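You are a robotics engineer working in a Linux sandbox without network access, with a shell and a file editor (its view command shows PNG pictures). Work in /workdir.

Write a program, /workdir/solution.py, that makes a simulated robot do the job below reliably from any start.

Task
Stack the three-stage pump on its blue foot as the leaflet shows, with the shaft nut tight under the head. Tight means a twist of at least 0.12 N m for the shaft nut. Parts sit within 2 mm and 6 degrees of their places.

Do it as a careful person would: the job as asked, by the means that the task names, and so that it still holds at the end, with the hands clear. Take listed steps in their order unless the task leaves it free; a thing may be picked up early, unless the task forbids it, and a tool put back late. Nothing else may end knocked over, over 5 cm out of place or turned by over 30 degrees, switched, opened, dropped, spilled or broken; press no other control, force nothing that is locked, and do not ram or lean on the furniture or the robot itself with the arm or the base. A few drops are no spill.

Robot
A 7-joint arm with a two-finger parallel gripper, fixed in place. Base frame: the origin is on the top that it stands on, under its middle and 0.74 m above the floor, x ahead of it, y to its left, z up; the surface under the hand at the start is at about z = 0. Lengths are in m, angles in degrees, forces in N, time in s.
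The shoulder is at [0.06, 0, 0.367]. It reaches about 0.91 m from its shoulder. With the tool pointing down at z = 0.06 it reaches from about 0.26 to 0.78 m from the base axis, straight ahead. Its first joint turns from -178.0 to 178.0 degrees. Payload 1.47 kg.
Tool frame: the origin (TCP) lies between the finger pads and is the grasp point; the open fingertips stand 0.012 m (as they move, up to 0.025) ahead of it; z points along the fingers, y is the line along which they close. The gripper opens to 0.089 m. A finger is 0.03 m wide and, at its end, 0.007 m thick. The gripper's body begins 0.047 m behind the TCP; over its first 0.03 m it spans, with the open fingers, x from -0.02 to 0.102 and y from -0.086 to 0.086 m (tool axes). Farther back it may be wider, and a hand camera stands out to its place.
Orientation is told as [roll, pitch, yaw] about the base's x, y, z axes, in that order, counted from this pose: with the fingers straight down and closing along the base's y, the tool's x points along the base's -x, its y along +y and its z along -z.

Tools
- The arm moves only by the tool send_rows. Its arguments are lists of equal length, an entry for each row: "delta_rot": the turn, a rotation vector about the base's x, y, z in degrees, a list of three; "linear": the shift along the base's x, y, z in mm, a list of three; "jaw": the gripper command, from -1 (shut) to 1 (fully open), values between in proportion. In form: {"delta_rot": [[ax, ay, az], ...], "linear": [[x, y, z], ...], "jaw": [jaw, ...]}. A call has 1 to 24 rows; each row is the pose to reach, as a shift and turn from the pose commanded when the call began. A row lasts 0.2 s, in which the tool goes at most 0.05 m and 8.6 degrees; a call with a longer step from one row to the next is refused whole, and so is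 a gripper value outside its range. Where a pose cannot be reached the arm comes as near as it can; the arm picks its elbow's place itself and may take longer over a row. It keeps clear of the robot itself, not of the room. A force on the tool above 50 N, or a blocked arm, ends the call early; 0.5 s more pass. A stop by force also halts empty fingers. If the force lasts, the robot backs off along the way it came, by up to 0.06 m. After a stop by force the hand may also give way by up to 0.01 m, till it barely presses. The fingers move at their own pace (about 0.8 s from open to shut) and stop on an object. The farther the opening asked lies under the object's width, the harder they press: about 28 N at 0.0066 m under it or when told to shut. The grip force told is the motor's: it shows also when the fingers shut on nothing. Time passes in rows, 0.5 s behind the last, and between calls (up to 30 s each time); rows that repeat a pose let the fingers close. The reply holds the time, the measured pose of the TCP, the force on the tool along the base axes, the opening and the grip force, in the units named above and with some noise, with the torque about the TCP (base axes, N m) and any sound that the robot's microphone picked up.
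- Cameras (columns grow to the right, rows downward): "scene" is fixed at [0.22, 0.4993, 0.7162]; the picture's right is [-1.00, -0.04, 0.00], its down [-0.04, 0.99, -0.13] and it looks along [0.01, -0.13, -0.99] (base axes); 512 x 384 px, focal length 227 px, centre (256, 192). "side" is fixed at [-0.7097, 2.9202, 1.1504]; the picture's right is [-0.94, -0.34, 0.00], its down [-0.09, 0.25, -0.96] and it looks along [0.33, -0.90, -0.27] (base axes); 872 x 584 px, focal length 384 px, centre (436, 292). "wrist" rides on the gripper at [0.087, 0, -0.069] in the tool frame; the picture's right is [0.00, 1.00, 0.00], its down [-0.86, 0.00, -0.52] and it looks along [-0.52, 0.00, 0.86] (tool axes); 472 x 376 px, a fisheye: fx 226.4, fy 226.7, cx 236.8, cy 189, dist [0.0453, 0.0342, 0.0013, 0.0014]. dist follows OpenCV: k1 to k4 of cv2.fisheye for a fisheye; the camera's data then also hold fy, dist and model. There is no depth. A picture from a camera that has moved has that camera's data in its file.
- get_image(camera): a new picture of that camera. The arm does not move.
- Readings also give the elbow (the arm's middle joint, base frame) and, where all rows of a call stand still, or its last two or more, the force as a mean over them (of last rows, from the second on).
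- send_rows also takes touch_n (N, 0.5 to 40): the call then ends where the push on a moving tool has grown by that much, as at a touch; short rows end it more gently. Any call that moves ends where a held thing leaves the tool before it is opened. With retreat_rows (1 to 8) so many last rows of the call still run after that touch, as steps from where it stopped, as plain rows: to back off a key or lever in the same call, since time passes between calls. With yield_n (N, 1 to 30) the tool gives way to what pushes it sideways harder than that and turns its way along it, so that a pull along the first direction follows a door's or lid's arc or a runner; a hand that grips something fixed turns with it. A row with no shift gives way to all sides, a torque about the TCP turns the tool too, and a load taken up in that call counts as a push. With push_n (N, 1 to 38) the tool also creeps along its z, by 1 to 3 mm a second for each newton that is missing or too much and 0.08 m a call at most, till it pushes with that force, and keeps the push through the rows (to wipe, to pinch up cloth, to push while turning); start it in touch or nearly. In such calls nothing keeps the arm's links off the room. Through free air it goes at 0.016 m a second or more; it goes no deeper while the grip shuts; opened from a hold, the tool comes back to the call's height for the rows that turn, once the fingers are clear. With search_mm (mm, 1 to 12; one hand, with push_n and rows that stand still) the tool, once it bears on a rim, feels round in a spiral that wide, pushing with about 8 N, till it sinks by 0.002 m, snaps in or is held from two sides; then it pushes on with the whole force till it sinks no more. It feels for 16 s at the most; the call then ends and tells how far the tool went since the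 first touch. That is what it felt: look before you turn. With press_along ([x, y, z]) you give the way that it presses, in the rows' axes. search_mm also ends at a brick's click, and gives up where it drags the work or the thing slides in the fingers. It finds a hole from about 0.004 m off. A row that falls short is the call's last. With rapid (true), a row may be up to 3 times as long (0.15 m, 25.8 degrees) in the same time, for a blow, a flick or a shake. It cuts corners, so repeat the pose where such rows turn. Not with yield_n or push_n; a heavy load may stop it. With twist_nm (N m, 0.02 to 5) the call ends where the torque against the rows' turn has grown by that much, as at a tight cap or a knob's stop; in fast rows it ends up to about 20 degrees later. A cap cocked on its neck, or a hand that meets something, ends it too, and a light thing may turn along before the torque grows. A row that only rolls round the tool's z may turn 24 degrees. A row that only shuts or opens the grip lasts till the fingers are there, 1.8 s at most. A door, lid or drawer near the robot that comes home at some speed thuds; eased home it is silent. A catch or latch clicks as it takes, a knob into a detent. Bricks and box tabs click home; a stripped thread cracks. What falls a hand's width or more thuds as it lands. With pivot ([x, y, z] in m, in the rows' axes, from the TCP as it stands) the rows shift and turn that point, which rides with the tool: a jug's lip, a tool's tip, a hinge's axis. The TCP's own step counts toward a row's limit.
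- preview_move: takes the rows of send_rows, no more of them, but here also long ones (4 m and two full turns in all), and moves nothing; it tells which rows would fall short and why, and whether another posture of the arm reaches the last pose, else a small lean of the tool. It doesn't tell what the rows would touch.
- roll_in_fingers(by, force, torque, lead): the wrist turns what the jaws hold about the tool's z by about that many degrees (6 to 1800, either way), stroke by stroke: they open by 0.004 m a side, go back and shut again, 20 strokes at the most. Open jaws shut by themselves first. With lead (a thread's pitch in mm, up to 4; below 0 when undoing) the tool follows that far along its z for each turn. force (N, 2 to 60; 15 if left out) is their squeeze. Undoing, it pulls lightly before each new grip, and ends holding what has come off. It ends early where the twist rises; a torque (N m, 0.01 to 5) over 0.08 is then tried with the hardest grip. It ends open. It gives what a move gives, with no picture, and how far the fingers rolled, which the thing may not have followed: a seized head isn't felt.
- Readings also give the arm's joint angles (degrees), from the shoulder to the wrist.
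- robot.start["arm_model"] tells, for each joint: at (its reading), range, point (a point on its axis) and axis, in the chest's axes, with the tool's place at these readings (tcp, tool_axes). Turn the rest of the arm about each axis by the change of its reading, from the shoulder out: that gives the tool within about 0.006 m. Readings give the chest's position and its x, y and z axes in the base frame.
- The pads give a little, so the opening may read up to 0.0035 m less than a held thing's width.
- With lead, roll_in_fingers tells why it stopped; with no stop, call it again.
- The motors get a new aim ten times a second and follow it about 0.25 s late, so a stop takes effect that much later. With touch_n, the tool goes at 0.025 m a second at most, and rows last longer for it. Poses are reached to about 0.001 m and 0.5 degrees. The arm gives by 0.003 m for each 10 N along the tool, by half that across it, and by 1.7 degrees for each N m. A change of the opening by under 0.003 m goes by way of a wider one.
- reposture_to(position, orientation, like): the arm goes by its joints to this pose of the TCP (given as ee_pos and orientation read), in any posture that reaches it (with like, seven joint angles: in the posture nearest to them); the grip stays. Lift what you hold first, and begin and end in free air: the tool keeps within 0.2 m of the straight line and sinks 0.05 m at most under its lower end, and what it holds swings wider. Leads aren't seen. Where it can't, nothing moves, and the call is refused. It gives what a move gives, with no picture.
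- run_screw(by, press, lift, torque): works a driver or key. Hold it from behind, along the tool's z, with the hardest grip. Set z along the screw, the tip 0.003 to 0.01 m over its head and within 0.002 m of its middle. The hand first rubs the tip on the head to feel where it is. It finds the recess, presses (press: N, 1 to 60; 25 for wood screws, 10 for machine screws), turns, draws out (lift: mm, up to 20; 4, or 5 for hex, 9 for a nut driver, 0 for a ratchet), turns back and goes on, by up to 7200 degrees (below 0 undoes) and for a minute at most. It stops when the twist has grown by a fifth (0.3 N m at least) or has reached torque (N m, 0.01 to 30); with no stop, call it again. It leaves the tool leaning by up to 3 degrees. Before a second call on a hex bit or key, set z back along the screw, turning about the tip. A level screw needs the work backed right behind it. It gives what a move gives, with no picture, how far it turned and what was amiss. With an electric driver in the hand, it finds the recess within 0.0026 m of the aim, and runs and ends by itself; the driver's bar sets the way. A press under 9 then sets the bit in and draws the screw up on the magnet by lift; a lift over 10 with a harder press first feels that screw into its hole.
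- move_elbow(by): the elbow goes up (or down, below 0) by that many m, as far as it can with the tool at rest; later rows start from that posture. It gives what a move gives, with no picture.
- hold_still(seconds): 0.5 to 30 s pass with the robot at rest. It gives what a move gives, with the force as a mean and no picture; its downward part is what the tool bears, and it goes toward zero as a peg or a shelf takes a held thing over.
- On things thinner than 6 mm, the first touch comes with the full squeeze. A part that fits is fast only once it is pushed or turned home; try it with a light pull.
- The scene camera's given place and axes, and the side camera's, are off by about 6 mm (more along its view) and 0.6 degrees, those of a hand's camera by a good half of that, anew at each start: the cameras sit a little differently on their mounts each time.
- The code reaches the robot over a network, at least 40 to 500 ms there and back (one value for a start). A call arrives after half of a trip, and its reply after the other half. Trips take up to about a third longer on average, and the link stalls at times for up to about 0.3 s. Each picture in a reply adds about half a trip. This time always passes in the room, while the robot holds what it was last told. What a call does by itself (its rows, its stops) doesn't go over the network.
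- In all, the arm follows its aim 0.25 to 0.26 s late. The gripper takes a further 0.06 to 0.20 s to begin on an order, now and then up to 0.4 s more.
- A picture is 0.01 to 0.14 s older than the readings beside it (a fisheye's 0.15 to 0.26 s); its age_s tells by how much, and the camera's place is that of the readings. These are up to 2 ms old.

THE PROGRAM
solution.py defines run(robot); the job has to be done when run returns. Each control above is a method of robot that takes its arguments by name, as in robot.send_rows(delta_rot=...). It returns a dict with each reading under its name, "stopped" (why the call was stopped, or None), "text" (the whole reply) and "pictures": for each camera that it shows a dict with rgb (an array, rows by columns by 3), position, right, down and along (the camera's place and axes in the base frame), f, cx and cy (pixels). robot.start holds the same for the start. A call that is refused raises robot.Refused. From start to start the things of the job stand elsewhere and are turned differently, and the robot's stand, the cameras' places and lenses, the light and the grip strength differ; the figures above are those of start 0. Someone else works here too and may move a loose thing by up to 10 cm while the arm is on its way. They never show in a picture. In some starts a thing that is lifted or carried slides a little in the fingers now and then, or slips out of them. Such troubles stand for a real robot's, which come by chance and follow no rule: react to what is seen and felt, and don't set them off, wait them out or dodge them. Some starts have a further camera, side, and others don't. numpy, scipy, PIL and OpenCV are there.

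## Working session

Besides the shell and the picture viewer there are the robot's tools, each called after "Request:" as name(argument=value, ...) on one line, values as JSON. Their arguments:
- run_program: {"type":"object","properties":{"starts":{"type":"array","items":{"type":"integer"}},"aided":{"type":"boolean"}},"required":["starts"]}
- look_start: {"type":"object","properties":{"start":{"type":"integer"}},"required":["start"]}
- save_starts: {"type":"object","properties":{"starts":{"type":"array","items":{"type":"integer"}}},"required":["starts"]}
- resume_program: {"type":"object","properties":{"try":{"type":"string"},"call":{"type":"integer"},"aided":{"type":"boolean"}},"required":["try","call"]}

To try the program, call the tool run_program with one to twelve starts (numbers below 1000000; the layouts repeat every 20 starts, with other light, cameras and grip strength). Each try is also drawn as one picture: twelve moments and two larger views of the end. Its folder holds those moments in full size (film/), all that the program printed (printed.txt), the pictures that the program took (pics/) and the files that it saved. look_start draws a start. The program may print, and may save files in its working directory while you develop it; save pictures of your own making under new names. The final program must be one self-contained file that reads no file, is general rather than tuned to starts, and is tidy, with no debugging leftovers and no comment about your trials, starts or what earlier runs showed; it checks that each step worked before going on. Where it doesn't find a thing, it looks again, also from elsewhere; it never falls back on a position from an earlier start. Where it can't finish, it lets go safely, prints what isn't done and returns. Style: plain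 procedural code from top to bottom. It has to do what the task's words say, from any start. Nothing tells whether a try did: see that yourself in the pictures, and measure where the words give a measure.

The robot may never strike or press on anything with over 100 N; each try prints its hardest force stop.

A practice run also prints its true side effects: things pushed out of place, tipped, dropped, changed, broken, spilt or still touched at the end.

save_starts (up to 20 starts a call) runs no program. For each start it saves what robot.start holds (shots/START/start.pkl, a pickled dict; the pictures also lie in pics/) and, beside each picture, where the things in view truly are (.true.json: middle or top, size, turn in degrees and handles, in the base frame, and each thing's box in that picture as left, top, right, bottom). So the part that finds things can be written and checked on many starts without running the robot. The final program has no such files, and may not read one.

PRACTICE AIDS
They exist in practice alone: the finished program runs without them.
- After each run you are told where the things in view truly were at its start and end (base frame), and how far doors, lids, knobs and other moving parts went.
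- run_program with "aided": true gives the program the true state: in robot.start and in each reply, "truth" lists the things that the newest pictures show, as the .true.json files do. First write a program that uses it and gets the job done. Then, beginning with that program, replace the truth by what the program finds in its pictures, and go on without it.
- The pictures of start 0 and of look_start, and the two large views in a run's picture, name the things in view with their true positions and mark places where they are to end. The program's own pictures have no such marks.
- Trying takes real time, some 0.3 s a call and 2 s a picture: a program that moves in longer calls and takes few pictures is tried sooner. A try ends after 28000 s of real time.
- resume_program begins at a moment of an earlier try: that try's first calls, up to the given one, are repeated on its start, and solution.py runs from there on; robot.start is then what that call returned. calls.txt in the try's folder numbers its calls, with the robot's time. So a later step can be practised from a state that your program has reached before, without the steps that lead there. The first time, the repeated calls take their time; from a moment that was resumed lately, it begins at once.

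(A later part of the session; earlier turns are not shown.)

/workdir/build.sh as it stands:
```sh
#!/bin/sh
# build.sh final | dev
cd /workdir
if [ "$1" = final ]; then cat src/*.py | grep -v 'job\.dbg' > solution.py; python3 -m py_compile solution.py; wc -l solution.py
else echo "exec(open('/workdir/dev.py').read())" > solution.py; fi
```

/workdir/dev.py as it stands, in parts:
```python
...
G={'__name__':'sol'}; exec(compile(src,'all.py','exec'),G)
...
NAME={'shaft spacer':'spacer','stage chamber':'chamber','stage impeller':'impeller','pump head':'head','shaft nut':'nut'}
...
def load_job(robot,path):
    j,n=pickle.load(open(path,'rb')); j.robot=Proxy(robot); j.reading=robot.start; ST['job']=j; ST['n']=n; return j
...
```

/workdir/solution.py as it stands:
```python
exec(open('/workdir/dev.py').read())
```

```bash
cd /workdir; cat src/d_view.py src/e_find.py
```

```text
# ---------------------------------------------------------------- pictures

def take_view(job):
    """Takes a picture once the hand has stood still for longer than a picture's age."""
    job.reading = job.robot.hold_still(seconds=0.5)
    return make_view(job, job.robot.get_image(camera="wrist")["pictures"]["wrist"])


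def make_view(job, picture):
    """A hand camera picture with its place, its colours and the pixels that the hand leaves free."""
    rgb = picture["rgb"].astype(np.float32)
    log = np.log(rgb + 4)
    tone = cv2.GaussianBlur(np.sqrt(rgb + 10), (0, 0), 0.6)
    view = SimpleNamespace(
        lens=picture, told=(np.array(picture["position"]), np.array([picture[k] for k in ("right", "down", "along")])),
        tool=pose(job), opening=job.reading["opening"], materials=None,
        slopes=[cv2.Sobel(tone, -1, 1, 0) / 8, cv2.Sobel(tone, -1, 0, 1) / 8],
        colour=np.dstack([log[..., 1] - (log[..., 0] + log[..., 2]) / 2, (log[..., 0] - log[..., 2]) / 2, log[..., 1]]))
    mount_camera(view, job.mount)
    view.free = free_pixels(view, 0.001 if job.mount.any() else 0.006)
    return view


def mount_camera(view, mount):
    """Corrects the camera's told place by its offset on the mount: a shift and a turn in its own axes."""
    position, axes = view.told
    view.position = position + mount[:3] @ axes
    view.axes = rotation(mount[3:]).T @ axes


def project(view, points):
    q = (points - view.position) @ view.axes.T
    off = np.hypot(q[..., 0], q[..., 1]) + 1e-12
    angle = np.arctan2(off, q[..., 2])
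    scale = angle * np.polyval([*view.lens["dist"][::-1], 1.0], angle ** 2) / off
    return np.stack([view.lens["cx"] + view.lens["f"] * q[..., 0] * scale,
                     view.lens["cy"] + view.lens["fy"] * q[..., 1] * scale], -1)


def pixels_at(image, uv):
    flat = uv.astype(np.float32).reshape(-1, uv.shape[-2], 2)
    values = cv2.remap(image, flat[..., 0], flat[..., 1], cv2.INTER_LINEAR)
    return values.reshape(uv.shape[:-1] + image.shape[2:])


def sample(view, image, points):
    """The image's values where the points show, zero outside the picture."""
    return pixels_at(image, project(view, points))


def without_balls(view, mask, balls):
    """The mask with the pixels cleared that these balls hide."""
    mask = mask.copy()
    for ball in balls:
        sight = ball[:3] - view.position
        if sight @ view.axes[2] > 0.2 * np.linalg.norm(sight):
            pixels = 1.1 * view.lens["f"] * ball[3] / np.linalg.norm(sight)
            cv2.circle(mask, project(view, ball[:3]).round().astype(int).tolist(), round(pixels), 0, -1)
    return mask


def free_pixels(view, margin):
    height, width = view.colour.shape[:2]
    free = np.zeros((height, width), np.float32)
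    cv2.circle(free, (width // 2, height // 2), int(0.55 * width), 1, -1)
    free[int(0.82 * height):] = free[:2] = free[:, :2] = free[:, -2:] = 0
    return without_balls(view, free, placed(finger_balls(view.opening), *view.tool) + [0, 0, 0, margin])


def flat_grid(centre, half, pitch):
    steps = np.arange(-round(half / pitch), round(half / pitch) + 1) * pitch
    x, y = np.meshgrid(steps, steps, indexing="ij")
    return np.asarray(centre) + np.stack([x, y, 0 * x], -1)


def bench_colour(views):
    """The commonest colour among the greener pixels within reach."""
    grid = flat_grid(SHOULDER, 0.8, 0.01)
    seen = np.vstack([sample(v, v.colour, grid)[sample(v, v.free, grid) > 0.99] for v in views])
    colour = np.median(seen[seen[:, 0] > np.percentile(seen[:, 0], 75)], 0)
    for _ in range(4):
        colour = np.median(seen[np.linalg.norm(seen[:, :2] - colour[:2], axis=1) < 0.05], 0)
    return colour


def ramp(value, zero, one):
    return np.clip((value - zero) / (one - zero), 0, 1).astype(np.float32)


def materials(job, view):
    """For each pixel, how much it looks like each material, judged against the bench's colour."""
    if view.materials:
        return view.materials
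    green, warm, light = np.moveaxis(view.colour - job.bench, -1, 0)
    greenish = ramp(green, -0.06, -0.035) * ramp(abs(warm), 0.09, 0.05)
    around = cv2.GaussianBlur(np.dstack([light * greenish, greenish]).astype(np.float32), (0, 0), 25)
    light = light - around[..., 0] / (around[..., 1] + 0.02)
    black = ramp(light, -0.3, -0.65)
    bench = greenish * (1 - black) * ramp(light, 0.45, 0.3)
    blue = ramp(warm, -0.1, -0.2)
    brass = np.maximum(ramp(warm, 0.1, 0.2), ramp(light, 0.35, 0.5) * ramp(green, -0.05, -0.03))
    grey = (1 - bench) * (1 - blue) * (1 - brass) * ramp(light, -1.1, -0.7)
    view.materials = dict(bench=bench, black=black * (1 - blue), blue=blue, brass=brass, grey=grey,
                          steel=grey * ramp(light, -0.4, -0.1))
    return view.materials


def band_kernel(inner, outer, pitch):
    distance = np.linalg.norm(flat_grid(np.zeros(3), outer + pitch, pitch), axis=-1)
    band = ramp(distance, inner - pitch / 2, inner + pitch / 2) * ramp(distance, outer + pitch / 2, outer - pitch / 2)
    return band / band.sum()


# ---------------------------------------------------------------- finding things on the bench

# Seen from above: the height of the thing's middle, then (material, inner radius, outer radius, share expected).
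LOOKS = {
    "foot": (0.025, [("blue", 0.012, 0.04, 0.9), ("grey", 0.056, 0.064, 0.7), ("bench", 0.095, 0.11, 0.6)]),
    "head": (0.014, [("blue", 0.018, 0.041, 0.9), ("bench", 0.052, 0.062, 0.7)]),
    "chamber": (0.019, [("grey", 0.024, 0.043, 0.8), ("bench", 0.058, 0.068, 0.7)]),
    "impeller": (0.007, [("brass", 0.012, 0.033, 0.9), ("bench", 0.04, 0.05, 0.7)]),
    "spacer": (0.008, [("black", 0.004, 0.011, 0.62), ("bench", 0.018, 0.025, 0.7)]),
    "nut": (0.01, [("steel", 0.003, 0.009, 0.5), ("bench", 0.016, 0.023, 0.75)]),
}
RADIUS = dict(foot=0.066, head=0.0455, chamber=0.0455, impeller=0.036, spacer=0.0105, nut=0.01)
HEIGHT = dict(head=0.038, chamber=0.038, impeller=0.016, spacer=0.016, nut=0.015)
LYING_MIDDLE = dict(spacer=0.0104, nut=0.0085)
SPIGOTED = ("chamber", "head")
SHAFT_TOP = 0.132
CARRY_OVER = SHAFT_TOP + 0.014
THREAD_PITCH = 1.5
TIGHT = 0.12


def loose_part(kind, place, support=9.0, doubt=0.004):
    """A part with the middle of its footprint, how much evidence there is for it and how far off it may be."""
    return SimpleNamespace(kind=kind, place=place, flats=None, lying=None, support=support, doubt=doubt)


def open_pixels(job, view):
    """The pixels hidden neither by the hand nor by the pump."""
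    if job.foot is None:
        return view.free
    balls = [[*job.foot[:2], z, 0.009] for z in np.arange(0.03, SHAFT_TOP, 0.005)]
    balls += [[*job.foot[:2], z, 0.045] for z in np.arange(0.02, job.stack_top, 0.01)]
    return without_balls(view, view.free, np.array(balls))


def things_in_view(job, view, kinds):
    """What one picture shows standing on the bench."""
    height = view.position[2]
    pitch = height / 190
    grid = flat_grid(at_height(view.position, 0.012), 1.3 * height, pitch)
    uv = project(view, grid)
    free = pixels_at(open_pixels(job, view), uv)
    found = []
    for kind in kinds:
        z, bands = LOOKS[kind]
        score = fit = 1.0
        for material, inner, outer, expected in bands:
            kernel = band_kernel(inner, outer, pitch)
            share = cv2.filter2D(pixels_at(materials(job, view)[material], uv) * free, -1, kernel)
            share /= np.maximum(cv2.filter2D(free, -1, kernel), 0.6)
            score, fit = score * np.minimum(share / expected, 1.0), fit * share
        peaks = (fit == maximum_filter(fit, int(2 * RADIUS[kind] / pitch))) & (score > 0.88)
        for index in map(tuple, np.argwhere(peaks)):
            sight = grid[index] - view.position
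            place = at_height(view.position + sight * (z - height) / sight[2], 0.0)
            if radius(place) < 0.95:
                found.append(loose_part(kind, place, support=score[index] ** 8 * share[index] ** 4,
                                        doubt=0.015 * np.linalg.norm(sight) / fit[index]))
    return found


def shows_bare_bench(job, view, thing):
    """Whether the picture shows clearly that the thing is not at its place."""
    z, ((material, inner, outer, expected), *_) = LOOKS[thing.kind]
    sight = thing.place - view.position
    if np.linalg.norm(sight) > min(0.7, 1.6 * view.position[2]):
        return False
    slack = min(thing.doubt, 0.012) if RADIUS[thing.kind] < 0.02 else 0.0
    centres = flat_grid(at_height(thing.place, z), slack, 0.003).reshape(-1, 1, 3)
    band = centres + heading(np.arange(0, 360, 15)) * np.resize([0.75 * inner + 0.25 * outer, 0.75 * outer], (24, 1))
    if sample(view, open_pixels(job, view), band).mean() < 0.9:
        return False
    shown = materials(job, view)
    return (sample(view, shown[material], band).mean(-1).max() < 0.4 * expected
            and sample(view, shown["bench"], band).mean() > 0.4)


def note_things(job, views, keep=None):
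    """Brings the list of loose parts up to date with new pictures; keep is one that has just been measured."""
    sightings = [thing for view in views for thing in things_in_view(job, view, HEIGHT)]
    ranked = [(thing.doubt, thing) for thing in sightings] + [(1.5 * thing.doubt, thing) for thing in job.things]
    kept = [] if keep is None else [keep]
    for _, thing in sorted(ranked, key=lambda entry: (RADIUS[entry[1].kind] < 0.02, entry[0])):
        if (thing is keep or apart(thing.place, job.foot) < 0.07 + RADIUS[thing.kind] * 0.8
                or polytope_gap(job.leaflet, thing.place + UP * 0.005) < 0
                or any(kind == thing.kind and apart(thing.place, place) < 0.02 for kind, place in job.mirages)
                or any(shows_bare_bench(job, view, thing) for view in views)):
            continue
        same = [other for other in kept
                if apart(thing.place, other.place) < 0.9 * (RADIUS[thing.kind] + RADIUS[other.kind])]
        if not same:
            kept.append(thing)
        elif same[0].kind == thing.kind:
            same[0].support += thing.support
    kept.sort(key=lambda thing: -thing.support)
    job.things = [thing for n, thing in enumerate(kept) if thing is keep or thing.support > 3
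                  or sum(other.kind == thing.kind for other in kept[:n]) < job.left[thing.kind]]


def forget(job, thing):
    job.things = [other for other in job.things if other is not thing]


def find_leaflet(job, views):
    """Fits the leaning sheet behind the foot; returns the faces of the space that it and its stand take."""
    pictures = [cv2.blur(materials(job, view)["bench"], (3, 3)) * view.free for view in views]

    def best_of(directions, backs, sides, slack):
        sheet = [(x, s) for x in np.linspace(slack - 0.21, 0.21 - slack, 7) for s in (slack, 0.08, 0.16, 0.24)]
        beside = [(x, s) for x in (-0.21 - slack, 0.21 + slack) for s in (0.0, 0.02, 0.05, 0.08)]
        points = np.array([(x, s * 0.5, s * 0.866) for x, s in sheet + beside]
                          + [(x, -slack, 0.0) for x in np.linspace(-0.2, 0.2, 9)])
        direction, back, side = (a.ravel() for a in np.meshgrid(directions, backs, sides))
        world = (job.foot + heading(direction - 90)[:, None] * (side[:, None] + points[:, 0])[..., None]
                 + heading(direction)[:, None] * (back[:, None] + points[:, 1])[..., None] + UP * points[:, 2:])
        bench = np.max([sample(view, picture, world) for view, picture in zip(views, pictures)], 0)
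        score = bench[:, len(sheet):].mean(1) - bench[:, :len(sheet)].mean(1)
        k = score.argmax()
        return direction[k], back[k], side[k], score[k]

    fine = np.linspace(-1, 1, 11)
    direction, back, side, score = best_of(np.arange(0, 360, 6), np.arange(0.08, 0.36, 0.02),
                                           np.arange(-0.21, 0.22, 0.03), 0.022)
    direction, back, side, _ = best_of(direction + 7 * fine, back + 0.025 * fine, side + 0.04 * fine, 0.01)
    if score < 0.9:
        return None
    behind, along = heading(direction), heading(direction - 90)
    edge = job.foot + behind * back + along * side
    return faces([(0.5 * UP - 0.866 * behind, edge), (UP, UP * 0.27), (behind, edge + behind * 0.6),
                  (along, edge + along * 0.215), (-along, edge - along * 0.215)])


# ---------------------------------------------------------------- measuring the foot and the camera's mount

def screw_places(foot, turn):
    return at_height(foot, 0.011) + heading(turn + 45 + 90 * np.arange(4)) * 0.056 * np.sqrt(2)


def screw_likeness(view, centre, half, pitch):
    """A grid at the height of the screw heads, and how much each point looks like a dark head."""
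    pad = int(0.008 / pitch) + 1
    grid = flat_grid(at_height(centre, 0.011), half + pad * pitch, pitch)
    light, free = sample(view, view.colour[..., 2].copy(), grid), sample(view, view.free, grid)
    rim = band_kernel(0.005, 0.0072, pitch)
    around = cv2.filter2D(light, -1, rim)
    uneven = np.sqrt(np.maximum(cv2.filter2D(light ** 2, -1, rim) - around ** 2, 0))
    likeness = around - cv2.filter2D(light, -1, band_kernel(0.0025, 0.0046, pitch)) - 0.7 * uneven
    likeness *= cv2.filter2D(free, -1, rim) > 0.99
    return grid[pad:-pad, pad:-pad], likeness[pad:-pad, pad:-pad]


def place_plate(view, near):
    """The rough middle and turn of the foot's plate from one picture above it."""
    grid, likeness = screw_likeness(view, near, 0.11, 0.001)
    likeness = maximum_filter(likeness.clip(0, 0.3), 3)
    best = []
    for turn in range(90):
        corners = np.round((screw_places(np.zeros(3), turn)[:, :2]) / 0.001).astype(int) + 110
        total = sum(likeness[i - 25:i + 26, j - 25:j + 26] for i, j in corners)
        i, j = np.unravel_index(total.argmax(), total.shape)
        best.append((total.max(), turn, at_height(grid[85 + i, 85 + j], 0.0)))
    _, turn, centre = max(best, key=lambda entry: entry[0])
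    return centre, float(turn)


def marks_seen(job, view, within):
    """The pixels of the screw heads (numbered 0 to 3) and the shaft's tip (4), as far as they show."""
    seen = {}
    for number, place in enumerate(screw_places(job.foot, job.foot_turn)):
        grid, likeness = screw_likeness(view, place, within, 0.0002)
        index = np.unravel_index(likeness.argmax(), likeness.shape)
        if likeness[index] > 0.06 and 0 < min(index) and max(index) < len(grid) - 1:
            seen[number] = project(view, grid[index])
    place, match = best_place(view, ring_edges([(0.004, SHAFT_TOP)]), job.foot, within)
    if match > 0.5:
        seen[4] = project(view, place + UP * SHAFT_TOP)
    return seen


def fit_foot(job, views):
    """Solves for the foot's place and the camera's mount together; tells whether the pictures agree."""
    for within in (0.008, 0.004, 0.003):
        sightings = [(view, marks_seen(job, view, within)) for view in views]

        def misses(x):
            places = np.vstack([screw_places(x[:2] / 1000, x[2]), at_height(x[:2] / 1000, SHAFT_TOP)])
            out = [x[3:] / [30, 30, 30, 3, 3, 3]]
            for view, seen in sightings:
                mount_camera(view, x[3:] * [0.001, 0.001, 0.001, 1, 1, 1])
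                out += [project(view, places[number]) - pixel for number, pixel in seen.items()]
            return np.concatenate(out)

        guess = np.r_[job.foot[:2] * 1000, job.foot_turn, job.mount[:3] * 1000, job.mount[3:]]
        x = least_squares(misses, guess, loss="soft_l1", f_scale=0.3).x
        job.foot, job.foot_turn, job.mount = at_height(x[:2] / 1000, 0.0), x[2], np.r_[x[3:6] / 1000, x[6:]]
        left = np.abs(misses(x)[6:])
    job.dbg = (len(left), np.median(left), np.sqrt(np.mean(left ** 2)))
    return (left < 0.5).sum() >= 28 and np.median(left) < 0.3


def port_direction(job, views):
    """The side of the plate to which the foot's port points."""
    sides = job.foot_turn + 90 * np.arange(4)
    points = at_height(job.foot, 0.026) + heading(sides)[:, None] * np.linspace(0.055, 0.062, 5)[:, None]
    return sides[sum(sample(view, materials(job, view)["blue"] * view.free, points).sum(1) for view in views).argmax()]


# ---------------------------------------------------------------- measuring a part by its edges

# The round edges that show from above, as (radius, height over the part's underside).
RINGS = {
    "spacer": [(0.0104, 0.016), (0.0073, 0.0)],
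    "chamber": [(0.0453, 0.038), (0.0428, 0.038), (0.0188, 0.009), (0.0146, 0.009)],
    "impeller": [(0.0358, 0.0072), (0.0106, 0.016)],
    "nut": [(0.0052, 0.015)],
    "head": [(0.0453, 0.011), (0.0194, 0.038), (0.0138, 0.038)],
}
# The hexagons, as (width across the flats, height).
HEXAGON = {"impeller": (0.0142, 0.016), "nut": (0.017, 0.0135)}


def ring_edges(rings):
    """Points on the rings and their directions along them."""
    angles = np.arange(0, 360, 7.5)
    return (np.vstack([heading(angles) * r + UP * z for r, z in rings]),
            np.vstack([heading(angles + 90)] * len(rings)))


def hexagon_edges(across, z, flats):
    angles = np.repeat(flats + 60 * np.arange(6), 5)
    along = heading(angles + 90)
    return heading(angles) * across / 2 + along * np.resize(np.linspace(-0.2, 0.2, 5), (30, 1)) * across + UP * z, along


def lying_edges(kind, direction, sight):
    """The outline of a spacer or nut that lies on its side with its bore along direction, seen along sight."""
    bore, size, half = heading(direction), RADIUS[kind] - 0.0002, HEIGHT[kind] / 2
    side = np.cross(bore, sight) / np.linalg.norm(np.cross(bore, sight))
    arc, run = np.radians(np.linspace(-50, 50, 7))[:, None], np.linspace(-0.7, 0.7, 7)[:, None]
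    points, along = [], []
    for way in (-1, 1):
        bulge = np.cross(bore, side) * np.sign(way * bore @ sight + half)
        points += [side * size * way + bore * half * run,
                   bore * half * way + (bulge * np.cos(arc) + side * np.sin(arc)) * size]
        along += [bore + 0 * run, side * np.cos(arc) - bulge * np.sin(arc)]
    return np.vstack(points) + UP * LYING_MIDDLE[kind], np.vstack(along)


def edge_match(view, edges, places, tilt=np.eye(3)):
    """How well the picture's edges follow the model's, for each of the places."""
    points = np.reshape(places, (-1, 1, 3)) + edges[0] @ tilt.T
    uv = project(view, points)
    along = project(view, points + edges[1] @ tilt.T * 1e-4) - uv
    along /= np.linalg.norm(along, axis=-1, keepdims=True)
    du, dv = (pixels_at(picture, uv) for picture in view.slopes)
    crossing = np.linalg.norm(du * along[..., 1:] - dv * along[..., :1], axis=-1)
    running = np.linalg.norm(du * along[..., :1] + dv * along[..., 1:], axis=-1)
    free = pixels_at(view.free, uv)
    return ((np.sqrt(crossing) - np.sqrt(running)) * free).sum(-1) / np.maximum(free.sum(-1), 0.3 * free.shape[-1])


def best_place(view, edges, near, within, tilt=np.eye(3)):
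    """The place near the given one, at the same height, where the model's edges fit best, and how well."""
    for half, pitch in ((within, 0.0006), (0.0008, 0.0001)):
        places = flat_grid(near, half, pitch).reshape(-1, 3)
        match = edge_match(view, edges, places, tilt)
        near = places[match.argmax()]
    return near, match.max()


def find_flats(view, across, z, place, tilt=np.eye(3)):
    """The direction of a hexagon's flats, and how well it fits."""
    angles = np.arange(0, 60, 1.0)
    match = np.array([edge_match(view, hexagon_edges(across, z, a), flat_grid(place, 0.0003, 0.0003), tilt).max()
                      for a in angles])
    return np.degrees(np.angle(np.sum((match - match.mean()).clip(0) * np.exp(6j * np.radians(angles))))) / 6, match.max()


def fit_pose(view, kind, place, axes, within, rises):
    """The place and axes near the given ones, trying each rise, where a part's edges fit best, and how well."""
    edges = ring_edges(RINGS[kind])

    def strain(places):
        return 0.1 * ((places - place)[..., :2] ** 2).sum(-1) / within ** 2 + 8 * abs(places - place)[..., 2].clip(0, 0.005)

    places = np.vstack([flat_grid(place + UP * rise, within, 0.0007).reshape(-1, 3) for rise in rises])
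    match = np.concatenate([edge_match(view, edges, some, axes) for some in np.array_split(places, len(rises))])
    near = places[(match - strain(places)).argmax()]

    def moved(x):
        return near + x[:3] / 1000, rotation([x[3], x[4], 0.0]) @ axes

    def misfit(x):
        return -edge_match(view, edges, *moved(x))[0] + strain(moved(x)[0]) + 0.002 * (x[2:] ** 2).sum()

    fit = minimize(misfit, np.zeros(5), method="Nelder-Mead",
                   options=dict(initial_simplex=np.vstack([np.zeros(5), np.diag([0.4, 0.4, 1, 2, 2])]), xatol=0.03))
    return *moved(fit.x), edge_match(view, edges, *moved(fit.x))[0]


def spacer_on_shaft(job, view, seat):
    """The place and axes of a dark ring round the shaft, at the seat or above it; or None."""
    front, light = heading(bearing(view.position - job.foot) + np.arange(-100, 101, 10)), view.colour[..., 2].copy()
    for height in np.arange(seat, SHAFT_TOP, 0.008):
        place = at_height(job.foot, height)
        beside, wall = sample(view, light, place + front * 0.016), sample(view, light, place + front * 0.0104 + UP * 0.012)
        job.dbg = (np.median(beside - wall), 0, place, 0)
        if np.median(beside - wall) > 0.35:
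            return place, np.eye(3)
    return None


def seen_on_shaft(job, view, kind, seat):
    """The place and axes of a part of this kind that the shaft runs through, on top of what is seated; or None."""
    if kind == "spacer":
        return spacer_on_shaft(job, view, seat)
    lowest = SHAFT_TOP if kind == "nut" else seat + HEIGHT[kind] + 0.004
    shaft = np.array([[*job.foot[:2], z, 0.0068] for z in np.arange(lowest, SHAFT_TOP - 0.002, 0.002)])
    view = SimpleNamespace(**{**vars(view), "free": without_balls(view, view.free, shaft)})
    within, highest = (0.007, seat + 0.012) if kind in SPIGOTED else (0.001, SHAFT_TOP)
    place, axes, match = fit_pose(view, kind, at_height(job.foot, seat), np.eye(3), within,
                                  np.arange(0.0, highest - seat, 0.0015))
    z, ((material, inner, outer, _), *_) = LOOKS[kind]
    band = place + UP * z + heading(np.arange(0, 360, 10)) * (0.25 * inner + 0.75 * outer)
    free = sample(view, view.free, band)
    share = (sample(view, materials(job, view)[material], band) * free).sum() / max(free.sum(), 6)
    job.dbg = (match, share, place, slope(axes))
    return (place, axes) if match > (0.45 if kind == "chamber" else 0.3) and share > 0.5 else None
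```

```bash
cd /workdir; ls runs | tail -40; grep -h "tighten" runs/029*/printed.txt runs/022*/printed.txt | cut -c1-200; cat dev.py; cat dev_extra.py
```

```text
020_start11
020_start12
020_start8
021_start0
021_start1
021_start10
021_start12
021_start13
021_start14
021_start15
021_start8
022_start202
022_start203
022_start204
022_start205
022_start206
022_start207
022_start216
022_start217
022_start218
022_start219
023_start309
023_start311
024_start205
025_start205
026_start205
027_start205
028_start205
029_start400
029_start401
029_start402
029_start403
029_start404
029_start405
029_start406
029_start407
029_start408
029_start409
029_start410
029_start411
# wraps the program's functions with logging; used only while developing
import glob,pickle,time,sys,numpy as np
src=''.join(open(f).read() for f in sorted(glob.glob('/workdir/src/*.py')))
open('all.py','w').write(src)
G={'__name__':'sol'}; exec(compile(src,'all.py','exec'),G)
LOG=open('log.txt','w')
def log(*a): print(' '.join(map(str,a)).replace('np.float64','').replace('the force on the tool changed by as much as was asked; the commanded pose now lies on the r','TOUCH').replace('stop stopped in ',''),file=LOG,flush=True)
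def mm(v): return np.round(np.asarray(v,float)*1000,1).tolist()
NAME={'shaft spacer':'spacer','stage chamber':'chamber','stage impeller':'impeller','pump head':'head','shaft nut':'nut'}
ST=dict(n=0,truth=[],prev=0,job=None,pic=0,seen=set())
class Proxy:
    def __init__(s,r): s._r=r; s.start=r.start; s.Refused=r.Refused
    def __getattr__(s,k):
        f=getattr(s._r,k)
        def g(**kw):
            ST['n']+=1; r=f(**kw)
            if k=='get_image':
                ST['truth']=r.get('truth',[]); ST['pic']=ST['n']; stack_log()
            elif k=='preview_move':
                ST['prev']+=1
                if str(r.get('would fall short')).startswith('row'): log('      pv',r['would fall short'][:130])
            elif k=='send_rows':
                o=[x for x in r if x.startswith('out of') or 'sound' in x or 'heard' in x]
                if r['stopped'] or o: log(f"    #{ST['n']} stop",(r['stopped'] or '')[:110],[(x[:12],str(r[x])[:100]) for x in o],mm(r['ee_pos']),r['contact_force'],r['opening'])
            elif k!='hold_still': log(f"    #{ST['n']}",k,kw,{x:v for x,v in r.items() if x not in('text','truth','pictures','chest position','chest axes','elbow','joint angles','orientation','time_s','contact_force','mean force','moment','grasp_force')})
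            return r
        return g
def stack_log():
    j=ST['job']
    if j is None or j.foot is None: return
    for t in ST['truth']:
        if t['name'] in NAME and np.hypot(*(np.array(t['centre'][:2])-j.foot[:2]))<0.03 and t['centre'][2]<0.148:
            e=(NAME[t['name']],tuple(t['centre']),t['tilt'])
            if e not in ST['seen']: ST['seen'].add(e); log('   STACK',e[0],mm(np.array(t['centre'])-j.foot),'tilt',t['tilt'],'yaw',t['yaw'])
def snap(j,name):
    r=j.robot; j.robot=None; ov=j.overview
    for v in ov: v.materials=None
    pickle.dump((j,ST['n']),open(f'snap_{name}.pkl','wb')); j.robot=r; log(f"SNAP {name} call {ST['n']}")
def true_near(kind,p):
    c=[t for t in ST['truth'] if NAME.get(t['name'])==kind]
    if not c: return ''
    t=min(c,key=lambda t:np.linalg.norm(np.array(t['centre'])-p)); return f"TRUE {mm(t['centre'])} yaw {t['yaw']} tilt {t['tilt']}"
def wrap(name,fmt):
    if name not in G: return
    f=G[name]
    def g(*a,**k):
        t=time.process_time(); r=f(*a,**k)
        try: log(f"#{ST['n']} t{a[0].reading['time_s']:.0f} {name} [{time.process_time()-t:.1f}s]",fmt(r,*a,**k))
        except Exception as e: log(name,'logerr',repr(e))
        return r
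    G[name]=g
things=lambda j:[(t.kind[:3],*np.round(t.place[:2],3).tolist(),round(float(t.support),1)) for t in j.things]
def heldstr(j,h):
    p,A=G['held_pose'](j,h); c=p+A[:,2]*G['HEIGHT'][h.kind]/2
    return f"off {mm(h.offset)} centre {mm(c)} tiltvec {np.round(np.degrees(A[:2,2]),1).tolist()} flats {np.degrees(np.arctan2(A[1,0],A[0,0]))%60:.1f} w {j.reading['opening']}",c
wrap('survey',lambda r,j:(mm(j.foot),np.round(j.leaflet[0],3).tolist()))
wrap('measure_foot',lambda r,j:(mm(j.foot),round(j.foot_turn,2),np.round(j.mount*[1e3,1e3,1e3,1,1,1],2).tolist(),np.round(j.dbg,2).tolist(),things(j)))
_ch=G['check_held']
def ch(j,h):
    c=heldstr(j,h)[1]; r=_ch(j,h); log('   reckoned',mm(c)); return r
G['check_held']=ch
wrap('look_again',lambda r,j,k:things(j))
wrap('plan_grip',lambda r,j,k:r[0] and (k,mm(r[0][0].place[:2]),'r',round(G['radius'](r[0][0].place),2),'turn',round(G['wrap'](r[0][1]-G['azimuth'](r[0][0].place))),r[0][2:],len(r[1])))
wrap('look_closer',lambda r,j,t:things(j))
wrap('inspect',lambda r,j,v,t,**k:(r,t.kind,np.round(j.dbg,2).tolist(),t.lying,mm(t.place[:2]),t.flats and round(t.flats%60,1),true_near(t.kind,t.place),j.reading['joint angles']))
wrap('pick',lambda r,j,k:r and heldstr(j,r)[0])
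wrap('check_held',lambda r,j,h:(r,np.round(j.dbg,2).tolist(),heldstr(j,h)[0],true_near(h.kind,heldstr(j,h)[1])))
wrap('plan_placing',lambda r,j,h,s:r[0] and (round(G['wrap'](r[0]-G['azimuth'](j.foot))),len(r[1])))
wrap('lower',lambda r,j,h,z,*a:(r,'for',mm(z),mm(G['held_pose'](j,h)[0]-j.foot)))
wrap('wriggle',lambda r,j,h:(mm(G['held_pose'](j,h)[0]-j.foot),j.reading['contact_force']))
wrap('settle',lambda r,j,p,A,**k:(mm(G['pose'](j)[0]-p),np.round(G['rotation_vector'](G['pose'](j)[1]@A.T),1).tolist()))
wrap('tighten',lambda r,j:(r,np.round(j.dbg,2).tolist()))
wrap('look_near',lambda r,j,k,p:[t for t in things(j) if t[0]==k[:3]]+[(t['centre'],t['tilt']) for t in ST['truth'] if NAME.get(t['name'])==k])
wrap('seen_on_shaft',lambda r,j,v,k,s:(r is not None,k,r is not None and bool(G['is_seated'](j,k,s,*r)),np.round(j.dbg[:2],2).tolist(),mm(j.dbg[2]-j.foot-[0,0,s]),round(j.dbg[3],1),[(mm(t['centre']-j.foot-[0,0,s+G['HEIGHT'][k]/2]),t['tilt'],t['yaw']) for t in ST['truth'] if NAME.get(t['name'])==k and np.linalg.norm(t['centre'][:2]-j.foot[:2])<0.07 and t['centre'][2]>s]))
wrap('low_route',lambda r,*a:r is not None)
_pg=G['plan_grip']
def pg(j,k):
    r=_pg(j,k)
    if r[0] is None and not ST.get('pg'): ST['pg']=1; snap(j,'noplan')
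    return r
G['plan_grip']=pg
for n in ('start_nut','regrip','put_on','screw_down','set_down','slide_on','back_off','fit_part'): wrap(n,lambda r,*a,**k:(bool(r),[x if isinstance(x,str) else round(x,3) for x in a[1:] if isinstance(x,(str,float))]))
_nj=G['new_job']
def nj(r): ST['job']=_nj(r); return ST['job']
G['new_job']=nj
SNAP=[]
_fp=G['fit_part']
def fp(j,kind,seat,*a,**k):
    i=G['STEPS'].index((kind,seat))
    if i in SNAP: snap(j,i)
    return _fp(j,kind,seat,*a,**k)
G['fit_part']=fp
def load_job(robot,path):
    j,n=pickle.load(open(path,'rb')); j.robot=Proxy(robot); j.reading=robot.start; ST['job']=j; ST['n']=n; return j
RUN=None
exec(open('/workdir/dev_extra.py').read())
def run(robot):
    (RUN(robot) if RUN else G['run'](Proxy(robot))); print('calls',ST['n'],'previews',ST['prev'])
SNAP=[0,9]
_sos=G['seen_on_shaft']
def sos(j,v,k,s):
    r=_sos(j,v,k,s)
    m=v.materials; v.materials=None
    if ST['truth']: pickle.dump(dict(view=v,kind=k,seat=s,foot=j.foot,bench=j.bench,truth=ST['truth'],mount=j.mount,flats=j.shaft_flats),open(f"sv_{ST['n']:04d}.pkl",'wb'))
    v.materials=m
    return r
G['seen_on_shaft']=sos
```

```bash
cd /workdir; for r in runs/02[3-8]*; do echo == $r; tail -40 $r/printed.txt | cut -c1-160; done | tail -170
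```

```text
== runs/023_start309
== runs/023_start311
== runs/024_start205
open M 0.001 sd 0.018 w 0.0266 F 0.1 wrist -157.1 [('imp', -178.0), ('nut', 173.0)]
shut M 0.008 sd 0.023 w 0.0169 F 28.3 wrist -157.1 [('imp', -178.0), ('nut', 173.0)]
5 M 0.077 sd 0.029 w 0.0172 F 27.6 wrist -161.9 [('imp', -178.0), ('nut', 169.0)] None []
10 M 0.086 sd 0.041 w 0.0172 F 29.1 wrist -166.9 [('imp', -180.0), ('nut', 164.0)] None []
15 M 0.145 sd 0.030 w 0.0178 F 28.0 wrist -171.9 [('imp', 179.0), ('nut', 161.0)] None []
20 M 0.141 sd 0.030 w 0.018 F 27.9 wrist -176.8 [('imp', 178.0), ('nut', 160.0)] None []
25 M 0.150 sd 0.040 w 0.0183 F 28.2 wrist 178.3 [('imp', 177.0), ('nut', 159.0)] None []
30 M 0.117 sd 0.037 w 0.019 F 28.4 wrist 173.1 [('imp', 177.0), ('nut', 158.0)] None []
35 M 0.087 sd 0.035 w 0.0194 F 27.5 wrist 167.9 [('imp', 177.0), ('nut', 158.0)] None []
40 M 0.091 sd 0.056 w 0.0196 F 27.9 wrist 163.2 [('imp', 177.0), ('nut', 158.0)] None []
45 M 0.009 sd 0.045 w 0.0196 F 28.2 wrist 158.0 [('imp', 177.0), ('nut', 158.0)] None []
open M -0.001 sd 0.020 w 0.0264 F 0.0 wrist 157.9 [('imp', 177.0), ('nut', 158.0)]
shut M -0.000 sd 0.044 w 0.0193 F 28.1 wrist 157.9 [('imp', 177.0), ('nut', 158.0)]
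-5 M 0.031 sd 0.031 w 0.0193 F 27.8 wrist 162.8 [('imp', 177.0), ('nut', 158.0)]
-10 M 0.045 sd 0.050 w 0.0193 F 27.3 wrist 168.1 [('imp', 177.0), ('nut', 158.0)]
-15 M 0.140 sd 0.054 w 0.0187 F 27.7 wrist 173.1 [('imp', 177.0), ('nut', 158.0)]
-20 M 0.143 sd 0.028 w 0.0184 F 28.0 wrist 178.2 [('imp', 177.0), ('nut', 158.0)]
-25 M 0.190 sd 0.025 w 0.0176 F 27.6 wrist -176.9 [('imp', 176.0), ('nut', 157.0)]
-30 M -0.021 sd 0.043 w 0.0168 F 28.0 wrist -172.1 [('imp', 177.0), ('nut', 158.0)]
-35 M -0.104 sd 0.041 w 0.0174 F 28.0 wrist -167.3 [('imp', 179.0), ('nut', 161.0)]
-40 M -0.055 sd 0.044 w 0.0168 F 28.0 wrist -162.2 [('imp', -179.0), ('nut', 168.0)]
-45 M -0.029 sd 0.019 w 0.0168 F 28.1 wrist -157.2 [('imp', -179.0), ('nut', 173.0)]
-50 M -0.010 sd 0.014 w 0.0168 F 27.4 wrist -152.1 [('imp', -178.0), ('nut', 178.0)]
-55 M 0.006 sd 0.017 w 0.0168 F 28.1 wrist -147.2 [('imp', -178.0), ('nut', -177.0)]
-60 M -0.011 sd 0.021 w 0.0168 F 27.3 wrist -142.0 [('imp', -177.0), ('nut', -172.0)]
-65 M -0.019 sd 0.025 w 0.0168 F 27.7 wrist -137.1 [('imp', -177.0), ('nut', -167.0)]
-70 M -0.009 sd 0.014 w 0.0168 F 28.2 wrist -132.1 [('imp', -177.0), ('nut', -162.0)]
calls 664 previews 4
== runs/025_start205
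0.1 from {'imp': -178.0, 'nut': 174.0} turned 0.7 stopped in row 2: the torque grew by the amount asked; the c 0.0166 -0.2 {'imp': -178.0, 'nut': 174.0}
0.14 from {'imp': -178.0, 'nut': 174.0} turned 0.8 stopped in row 3: the torque grew by the amount asked; the c 0.0167 -0.11 {'imp': -178.0, 'nut': 174.0}
0.18 from {'imp': -177.0, 'nut': 174.0} turned 0.7 stopped in row 3: the torque grew by the amount asked; the c 0.0169 -0.05 {'imp': -177.0, 'nut': 174.0}
0.22 from {'imp': -177.0, 'nut': 174.0} turned 0.9 stopped in row 3: the torque grew by the amount asked; the c 0.0168 -0.12 {'imp': -177.0, 'nut': 173.0}
0.26 from {'imp': -177.0, 'nut': 173.0} turned 1.0 stopped in row 3: the torque grew by the amount asked; the c 0.0166 -0.09 {'imp': -177.0, 'nut': 173.0}
0.32 from {'imp': -177.0, 'nut': 173.0} turned 4.5 stopped in row 7: the torque grew by the amount asked; the c 0.0176 -0.11 {'imp': -178.0, 'nut': 169.0}
fast 0.0185 0.21 {'imp': -179.0, 'nut': 158.0}
fast 0.0189 0.19 {'imp': -179.0, 'nut': 157.0}
the twist at the wrist rose to the torque asked for {'imp': -179.0, 'nut': 157.0} []
calls 394 previews 4
== runs/026_start205
calls 480 previews 14
== runs/027_start205
Traceback (most recent call last):
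  File "<string>", line 98, in run
  File "<string>", line 23, in RUN
  File "<string>", line 17, in tip_over
AttributeError: 'NoneType' object has no attribute 'offset'
== runs/028_start205
calls 180 previews 20
```

```bash
cd /workdir; grep -H "tighten" runs/029*/log.txt runs/022*/log.txt runs/021*/log.txt | sed 's/runs.//; s/.log.txt//; s/tighten \[[0-9.]*s\]//' | cut -c1-190; grep -n "roll_in\|nut" runs/029_start401/log.txt | cut -c1-330 | tail -14; tail -5 runs/029_start401/log.txt | cut -c1-200; ls runs/029_start401
```

```text
029_start401:#486 t896  (False, [0.07, 0.13, 0.12, 0.09, 0.1, 0.06, -0.0, 0.0, -0.05, -0.08, -0.1, 0.13, 0.1, 0.08, 0.11, 0.11, 0.02, -0.01, 19.6])
029_start401:#549 t978  (True, [0.13, 0.1, 0.09, 0.08, 0.0, -0.02, -0.0, -0.05, -0.14, 0.15, 0.12, 0.12, 18.9])
029_start402:#442 t735  (True, [0.05, 0.13, 0.12, 0.11, 0.1, 0.03, 0.01, 0.02, -0.0, -0.06, -0.09, 0.11, 0.12, 0.11, 0.14, 19.1])
029_start403:#406 t695  (True, [0.12, 0.12, 0.15, 0.08, 18.9])
029_start404:#406 t798  (True, [0.09, 0.16, 0.13, 0.13, 18.9])
029_start406:#402 t731  (True, [0.08, 0.07, 0.18, 0.12, 0.1, 18.7])
029_start407:#430 t902  (True, [0.09, 0.13, 0.11, 0.08, 0.08, 0.06, -0.02, -0.02, -0.03, -0.09, -0.06, 0.17, 0.14, 0.12, 18.7])
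029_start408:#472 t833  (True, [0.06, 0.12, 0.15, 0.1, 18.8])
029_start409:#462 t880  (True, [0.07, 0.12, 0.16, 0.12, 0.12, 19.2])
029_start410:#434 t803  (True, [0.08, 0.11, 0.13, 0.12, 18.7])
029_start411:#423 t851  (True, [0.11, 0.13, 0.12, 0.11, 18.9])
022_start202:#382 t767  (np.True_, [0.08, 0.12, 0.16, 0.15, 0.14])
022_start203:#410 t730  (np.True_, [0.12, 0.13, 0.16, 0.13, 0.13])
022_start204:#394 t830  (np.True_, [0.06, 0.11, 0.15, 0.15, 0.12])
022_start205:#371 t686  (np.True_, [0.07, 0.1, 0.14, 0.12, 0.2])
022_start206:#472 t1011  (np.True_, [0.16, 0.16, 0.15, 0.17, 0.11])
022_start207:#384 t722  (np.True_, [0.09, 0.13, 0.16, 0.16, 0.13])
022_start216:#407 t712  (np.True_, [0.06, 0.15, 0.16, 0.15, 0.16])
022_start217:#428 t797  (np.True_, [0.06, 0.13, 0.15, 0.15, 0.15])
022_start218:#518 t881  (np.True_, [0.05, 0.09, 0.11, 0.16, 0.14])
022_start219:#403 t823  (np.True_, [0.16, 0.1, 0.16, 0.14, 0.14])
021_start0:#476 t840  (np.True_, [0.08, 0.08, 0.15, 0.13, 0.16])
021_start1:#451 t817  (np.True_, [0.11, 0.15, 0.15, 0.15, 0.15])
021_start10:#431 t799  (np.False_, [0.03, 0.05, 0.06, 0.1, 0.06])
021_start10:#443 t822  (np.True_, [0.19, 0.18])
021_start12:#409 t737  (np.True_, [0.14, 0.12, 0.12, 0.15, 0.09])
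021_start13:#395 t782  (np.True_, [0.1, 0.17, 0.16, 0.17, 0.14])
021_start14:#660 t1156  (np.True_, [0.11, 0.14, 0.16, 0.15, 0.13])
021_start15:#463 t847  (np.True_, [0.11, 0.17, 0.16, 0.13, 0.13])
021_start8:#440 t775  (np.True_, [0.1, 0.15, 0.19])
3:#47 t64 measure_foot [4.3s] ([270.6, -364.9, 0.0], (0.06), [0.49, 0.62, -3.14, -0.15, -0.05, 0.01], [40.0, 0.14, 0.17], [('spa', 0.301, -0.467, 8.5), ('spa', 0.311, -0.273, 8.0), ('imp', 0.157, -0.438, 7.8), ('spa', 0.363, -0.215, 7.0), ('nut', 0.36, -0.504, 6.8), ('cha', 0.15, -0.568, 5.9), ('cha', 0.347, -0.652, 5.5), ('imp'
232:#369 t606 plan_grip [0.0s] ('nut', [359.4, -503.3], 'r', (0.59), 'turn', 0, (0, 0), 13)
233:#372 t611 inspect [0.3s] (True, 'nut', [0.92, 0.39], None, [358.0, -503.2], (48.2), 'TRUE [358.0, -502.0, 8.0] yaw -133.0 tilt 0', [-52.4, 43.7, -7.7, 98.9, 8.6, 37.9, -5.8])
235:#373 t611 plan_grip [0.0s] ('nut', [358.0, -503.2], 'r', (0.58), 'turn', 18, (0, 0), 3)
236:#376 t615 inspect [0.3s] (True, 'nut', [1.14, 0.45], None, [358.6, -502.6], (46.7), 'TRUE [358.0, -502.0, 8.0] yaw -133.0 tilt 0', [-55.3, 43.4, -4.4, 99.1, 4.9, 37.7, -20.5])
246:#390 t638 start_nut [0.0s] (True, [(-60.006)])
247:    #391 roll_in_fingers {'by': 720, 'lead': 1.5, 'torque': 0.2} {'stopped': None, 'ee_pos': [0.2698, -0.3647, 0.152], 'opening': 0.0263, 'fingers rolled': 720.0, 'strokes': 5}
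248:    #392 roll_in_fingers {'by': 720, 'lead': 1.5, 'torque': 0.2} {'stopped': None, 'ee_pos': [0.27, -0.3645, 0.1492], 'opening': 0.0263, 'fingers rolled': 720.0, 'strokes': 5}
249:    #393 roll_in_fingers {'by': 720, 'lead': 1.5, 'torque': 0.2} {'stopped': None, 'ee_pos': [0.2701, -0.3646, 0.146], 'opening': 0.0263, 'fingers rolled': 720.0, 'strokes': 5}
250:    #394 roll_in_fingers {'by': 720, 'lead': 1.5, 'torque': 0.2} {'stopped': 'the twist at the wrist rose to the torque asked for', 'ee_pos': [0.2701, -0.3649, 0.1456], 'opening': 0.0263, 'fingers rolled': 2.0, 'strokes': 2}
252:    #487 roll_in_fingers {'by': 720, 'lead': 1.5, 'torque': 0.2} {'stopped': 'the twist at the wrist rose to the torque asked for', 'ee_pos': [0.2705, -0.3652, 0.1467], 'opening': 0.0296, 'fingers rolled': 22.0, 'strokes': 2}
    #487 roll_in_fingers {'by': 720, 'lead': 1.5, 'torque': 0.2} {'stopped': 'the twist at the wrist rose to the torque asked for', 'ee_pos': [0.2705, -0.3652, 0.1467], 'opening': 0.0296, 'fingers rol
#549 t978 tighten [0.1s] (True, [0.13, 0.1, 0.09, 0.08, 0.0, -0.02, -0.0, -0.05, -0.14, 0.15, 0.12, 0.12, 18.9])
#549 t978 screw_down [0.4s] (True, [0.119])
#549 t978 put_on [0.5s] (True, [0.119])
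#552 t988 back_off [0.0s] (False, [])
all.py
calls.txt
film
film.png
log.txt
pics
printed.txt
snap_0.pkl
snap_9.pkl
solution.py
sv_0078.pkl
sv_0147.pkl
sv_0178.pkl
sv_0209.pkl
sv_0238.pkl
sv_0269.pkl
sv_0298.pkl
sv_0336.pkl
sv_0365.pkl
```

```bash
cd /workdir; sed -n 388,398p runs/029_start401/calls.txt | cut -c1-200; cat > dev_extra.py <<'EOF'
exec(open('/workdir/dev_extra_base.py').read())
def RUN(robot):
    j=load_job(robot,'/workdir/runs/029_start401/snap_9.pkl'); sh=G['shift']; UP=G['UP']; Z=np.zeros(3)
    def tell(tag,n=10):
        M=[robot.hold_still(seconds=0.5)['moment'][2] for _ in range(n)]
        r=robot.get_image(camera='scene'); r2=robot.get_image(camera='wrist')
        tr={NAME[t['name']][:3]:t['yaw'] for t in r.get('truth',[])+r2.get('truth',[]) if t['name'] in NAME and t['centre'][2]>0.1}
        print(tag,'M %.3f'%np.mean(M),'w',j.reading['opening'],'F',j.reading['grasp_force'],'wrist',j.reading['joint angles'][6],tr,flush=True)
    tell('open',2)
    G['set_opening'](j,0.0); tell('shut',4)
    for k in range(6):
        sh(j,Z,-UP*5); tell('slow %d'%k)
        if j.reading['opening']>0.0187: break
    for k in range(3):
        sh(j,Z,UP*12); tell('back')
        G['send'](j,[Z],[-UP*12.0]); tell('fast')
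    for k in range(2):
        sh(j,Z,UP*14); tell('back')
        G['send'](j,[Z],[-UP*22.0]); tell('faster')
        sh(j,Z,UP*8)
    for k in range(12):
        sh(j,Z,UP*4); tell('undo %d'%k,8)
EOF
./build.sh dev
```

```text
388 630.0 s send_rows
389 632.3 s send_rows
390 637.8 s send_rows
391 677.8 s roll_in_fingers
392 726.1 s roll_in_fingers
393 774.0 s roll_in_fingers
394 793.1 s roll_in_fingers
395 795.2 s send_rows
396 797.4 s send_rows
397 798.2 s send_rows
398 799.4 s hold_still
```

Request:
resume_program(try="029_start401", call=394, aided=true)

```text
start 401: the program ran to its end; ended at 1151 s after 353 calls; force stops 0; side effects: sp nut is still touched; picture: runs/030_start401/film.png
truly, at the start (base frame, m): shaft spacer middle [0.311, -0.272, 0.008], turned -7.0 degrees; stage chamber middle [0.16, -0.548, 0.019], turned 90.0 degrees; stage impeller middle [0.381, -0.375, 0.008], turned 83.0 degrees; shaft spacer middle [0.301, -0.468, 0.008], turned -143.0 degrees; stage chamber middle [0.2, -0.759, 0.019], turned -98.0 degrees; stage impeller middle [0.156, -0.437, 0.008], turned -73.0 degrees; shaft spacer middle [0.362, -0.215, 0.008], turned 111.0 degrees; stage chamber middle [0.339, -0.626, 0.019], turned 106.0 degrees; stage impeller middle [0.331, 0.092, 0.008], turned -92.0 degrees; pump head middle [0.219, 0.03, 0.019], turned 82.0 degrees; shaft nut middle [0.358, -0.502, 0.008], turned -133.0 degrees; leaflet middle [-0.045, -0.458, 0.133], turned 93.0 degrees
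truly, at the end (base frame, m): stage chamber middle [0.27, -0.365, 0.047], turned 99.0 degrees; stage impeller middle [0.27, -0.365, 0.079], turned 90.0 degrees; stage chamber middle [0.271, -0.366, 0.111], turned -78.0 degrees; stage impeller middle [0.27, -0.365, 0.047], turned -30.0 degrees; stage chamber middle [0.271, -0.365, 0.079], turned 110.0 degrees; stage impeller middle [0.27, -0.365, 0.111], turned -144.0 degrees; pump head middle [0.219, 0.03, 0.019], turned 82.0 degrees; shaft nut middle [0.27, -0.365, 0.126], turned -149.0 degrees; leaflet middle [-0.045, -0.458, 0.133], turned 93.0 degrees
68 F 24.3 wrist 8.1 {'cha': -78.0, 'imp': -146.0, 'nut': -167.0}
slow 0 M 0.058 w 0.0171 F 23.7 wrist 12.3 {'cha': -78.0, 'imp': -146.0, 'nut': -170.0}
slow 1 M 0.077 w 0.0171 F 24.0 wrist 17.0 {'cha': -78.0, 'imp': -147.0, 'nut': -175.0}
slow 2 M 0.145 w 0.0175 F 23.5 wrist 21.7 {'cha': -78.0, 'imp': -149.0, 'nut': -178.0}
slow 3 M 0.126 w 0.0178 F 24.1 wrist 26.6 {'cha': -78.0, 'imp': -149.0, 'nut': -179.0}
slow 4 M 0.135 w 0.0184 F 24.1 wrist 31.5 {'cha': -78.0, 'imp': -150.0, 'nut': 180.0}
slow 5 M 0.113 w 0.0192 F 24.3 wrist 36.1 {'cha': -78.0, 'imp': -150.0, 'nut': 180.0}
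back M 0.145 w 0.0176 F 24.4 wrist 24.7 {'cha': -78.0, 'imp': -151.0, 'nut': 178.0}
fast M 0.096 w 0.0187 F 23.7 wrist 36.2 {'cha': -78.0, 'imp': -151.0, 'nut': 178.0}
back M 0.143 w 0.0171 F 24.1 wrist 24.8 {'cha': -78.0, 'imp': -151.0, 'nut': 177.0}
fast M 0.140 w 0.0186 F 24.1 wrist 36.2 {'cha': -78.0, 'imp': -152.0, 'nut': 177.0}
back M 0.131 w 0.0174 F 24.0 wrist 25.1 {'cha': -78.0, 'imp': -152.0, 'nut': 177.0}
fast M 0.136 w 0.0187 F 23.7 wrist 35.9 {'cha': -78.0, 'imp': -152.0, 'nut': 176.0}
back M -0.027 w 0.0171 F 24.2 wrist 23.5 {'cha': -78.0, 'imp': -152.0, 'nut': 177.0}
faster M 0.083 w 0.0191 F 24.0 wrist 44.2 {'cha': -78.0, 'imp': -152.0, 'nut': 177.0}
back M -0.015 w 0.0166 F 24.2 wrist 23.7 {'cha': -78.0, 'imp': -152.0, 'nut': 177.0}
faster M 0.047 w 0.0193 F 23.9 wrist 44.2 {'cha': -78.0, 'imp': -152.0, 'nut': 177.0}
undo 0 M 0.129 w 0.0185 F 23.6 wrist 32.7 {'cha': -78.0, 'imp': -152.0, 'nut': 177.0}
undo 1 M 0.162 w 0.0179 F 23.9 wrist 28.9 {'cha': -78.0, 'imp': -152.0, 'nut': 176.0}
undo 2 M 0.069 w 0.0173 F 24.0 wrist 25.4 {'cha': -78.0, 'imp': -152.0, 'nut': 176.0}
undo 3 M -0.051 w 0.0173 F 24.4 wrist 21.4 {'cha': -78.0, 'imp': -151.0, 'nut': 178.0}
undo 4 M -0.086 w 0.0175 F 23.2 wrist 17.7 {'cha': -78.0, 'imp': -149.0, 'nut': -179.0}
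undo 5 M -0.026 w 0.0175 F 24.1 wrist 14.0 {'cha': -78.0, 'imp': -147.0, 'nut': -174.0}
undo 6 M -0.011 w 0.0175 F 23.6 wrist 10.1 {'cha': -78.0, 'imp': -147.0, 'nut': -170.0}
undo 7 M -0.019 w 0.0175 F 24.4 wrist 6.1 {'cha': -78.0, 'imp': -146.0, 'nut': -166.0}
undo 8 M -0.024 w 0.0175 F 23.6 wrist 2.4 {'cha': -78.0, 'imp': -146.0, 'nut': -161.0}
undo 9 M -0.019 w 0.0175 F 24.3 wrist -1.4 {'cha': -78.0, 'imp': -145.0, 'nut': -157.0}
undo 10 M -0.011 w 0.0175 F 24.1 wrist -5.4 {'cha': -78.0, 'imp': -145.0, 'nut': -153.0}
undo 11 M 0.007 w 0.0175 F 23.6 wrist -9.4 {'cha': -78.0, 'imp': -144.0, 'nut': -149.0}
calls 396 previews 0
```

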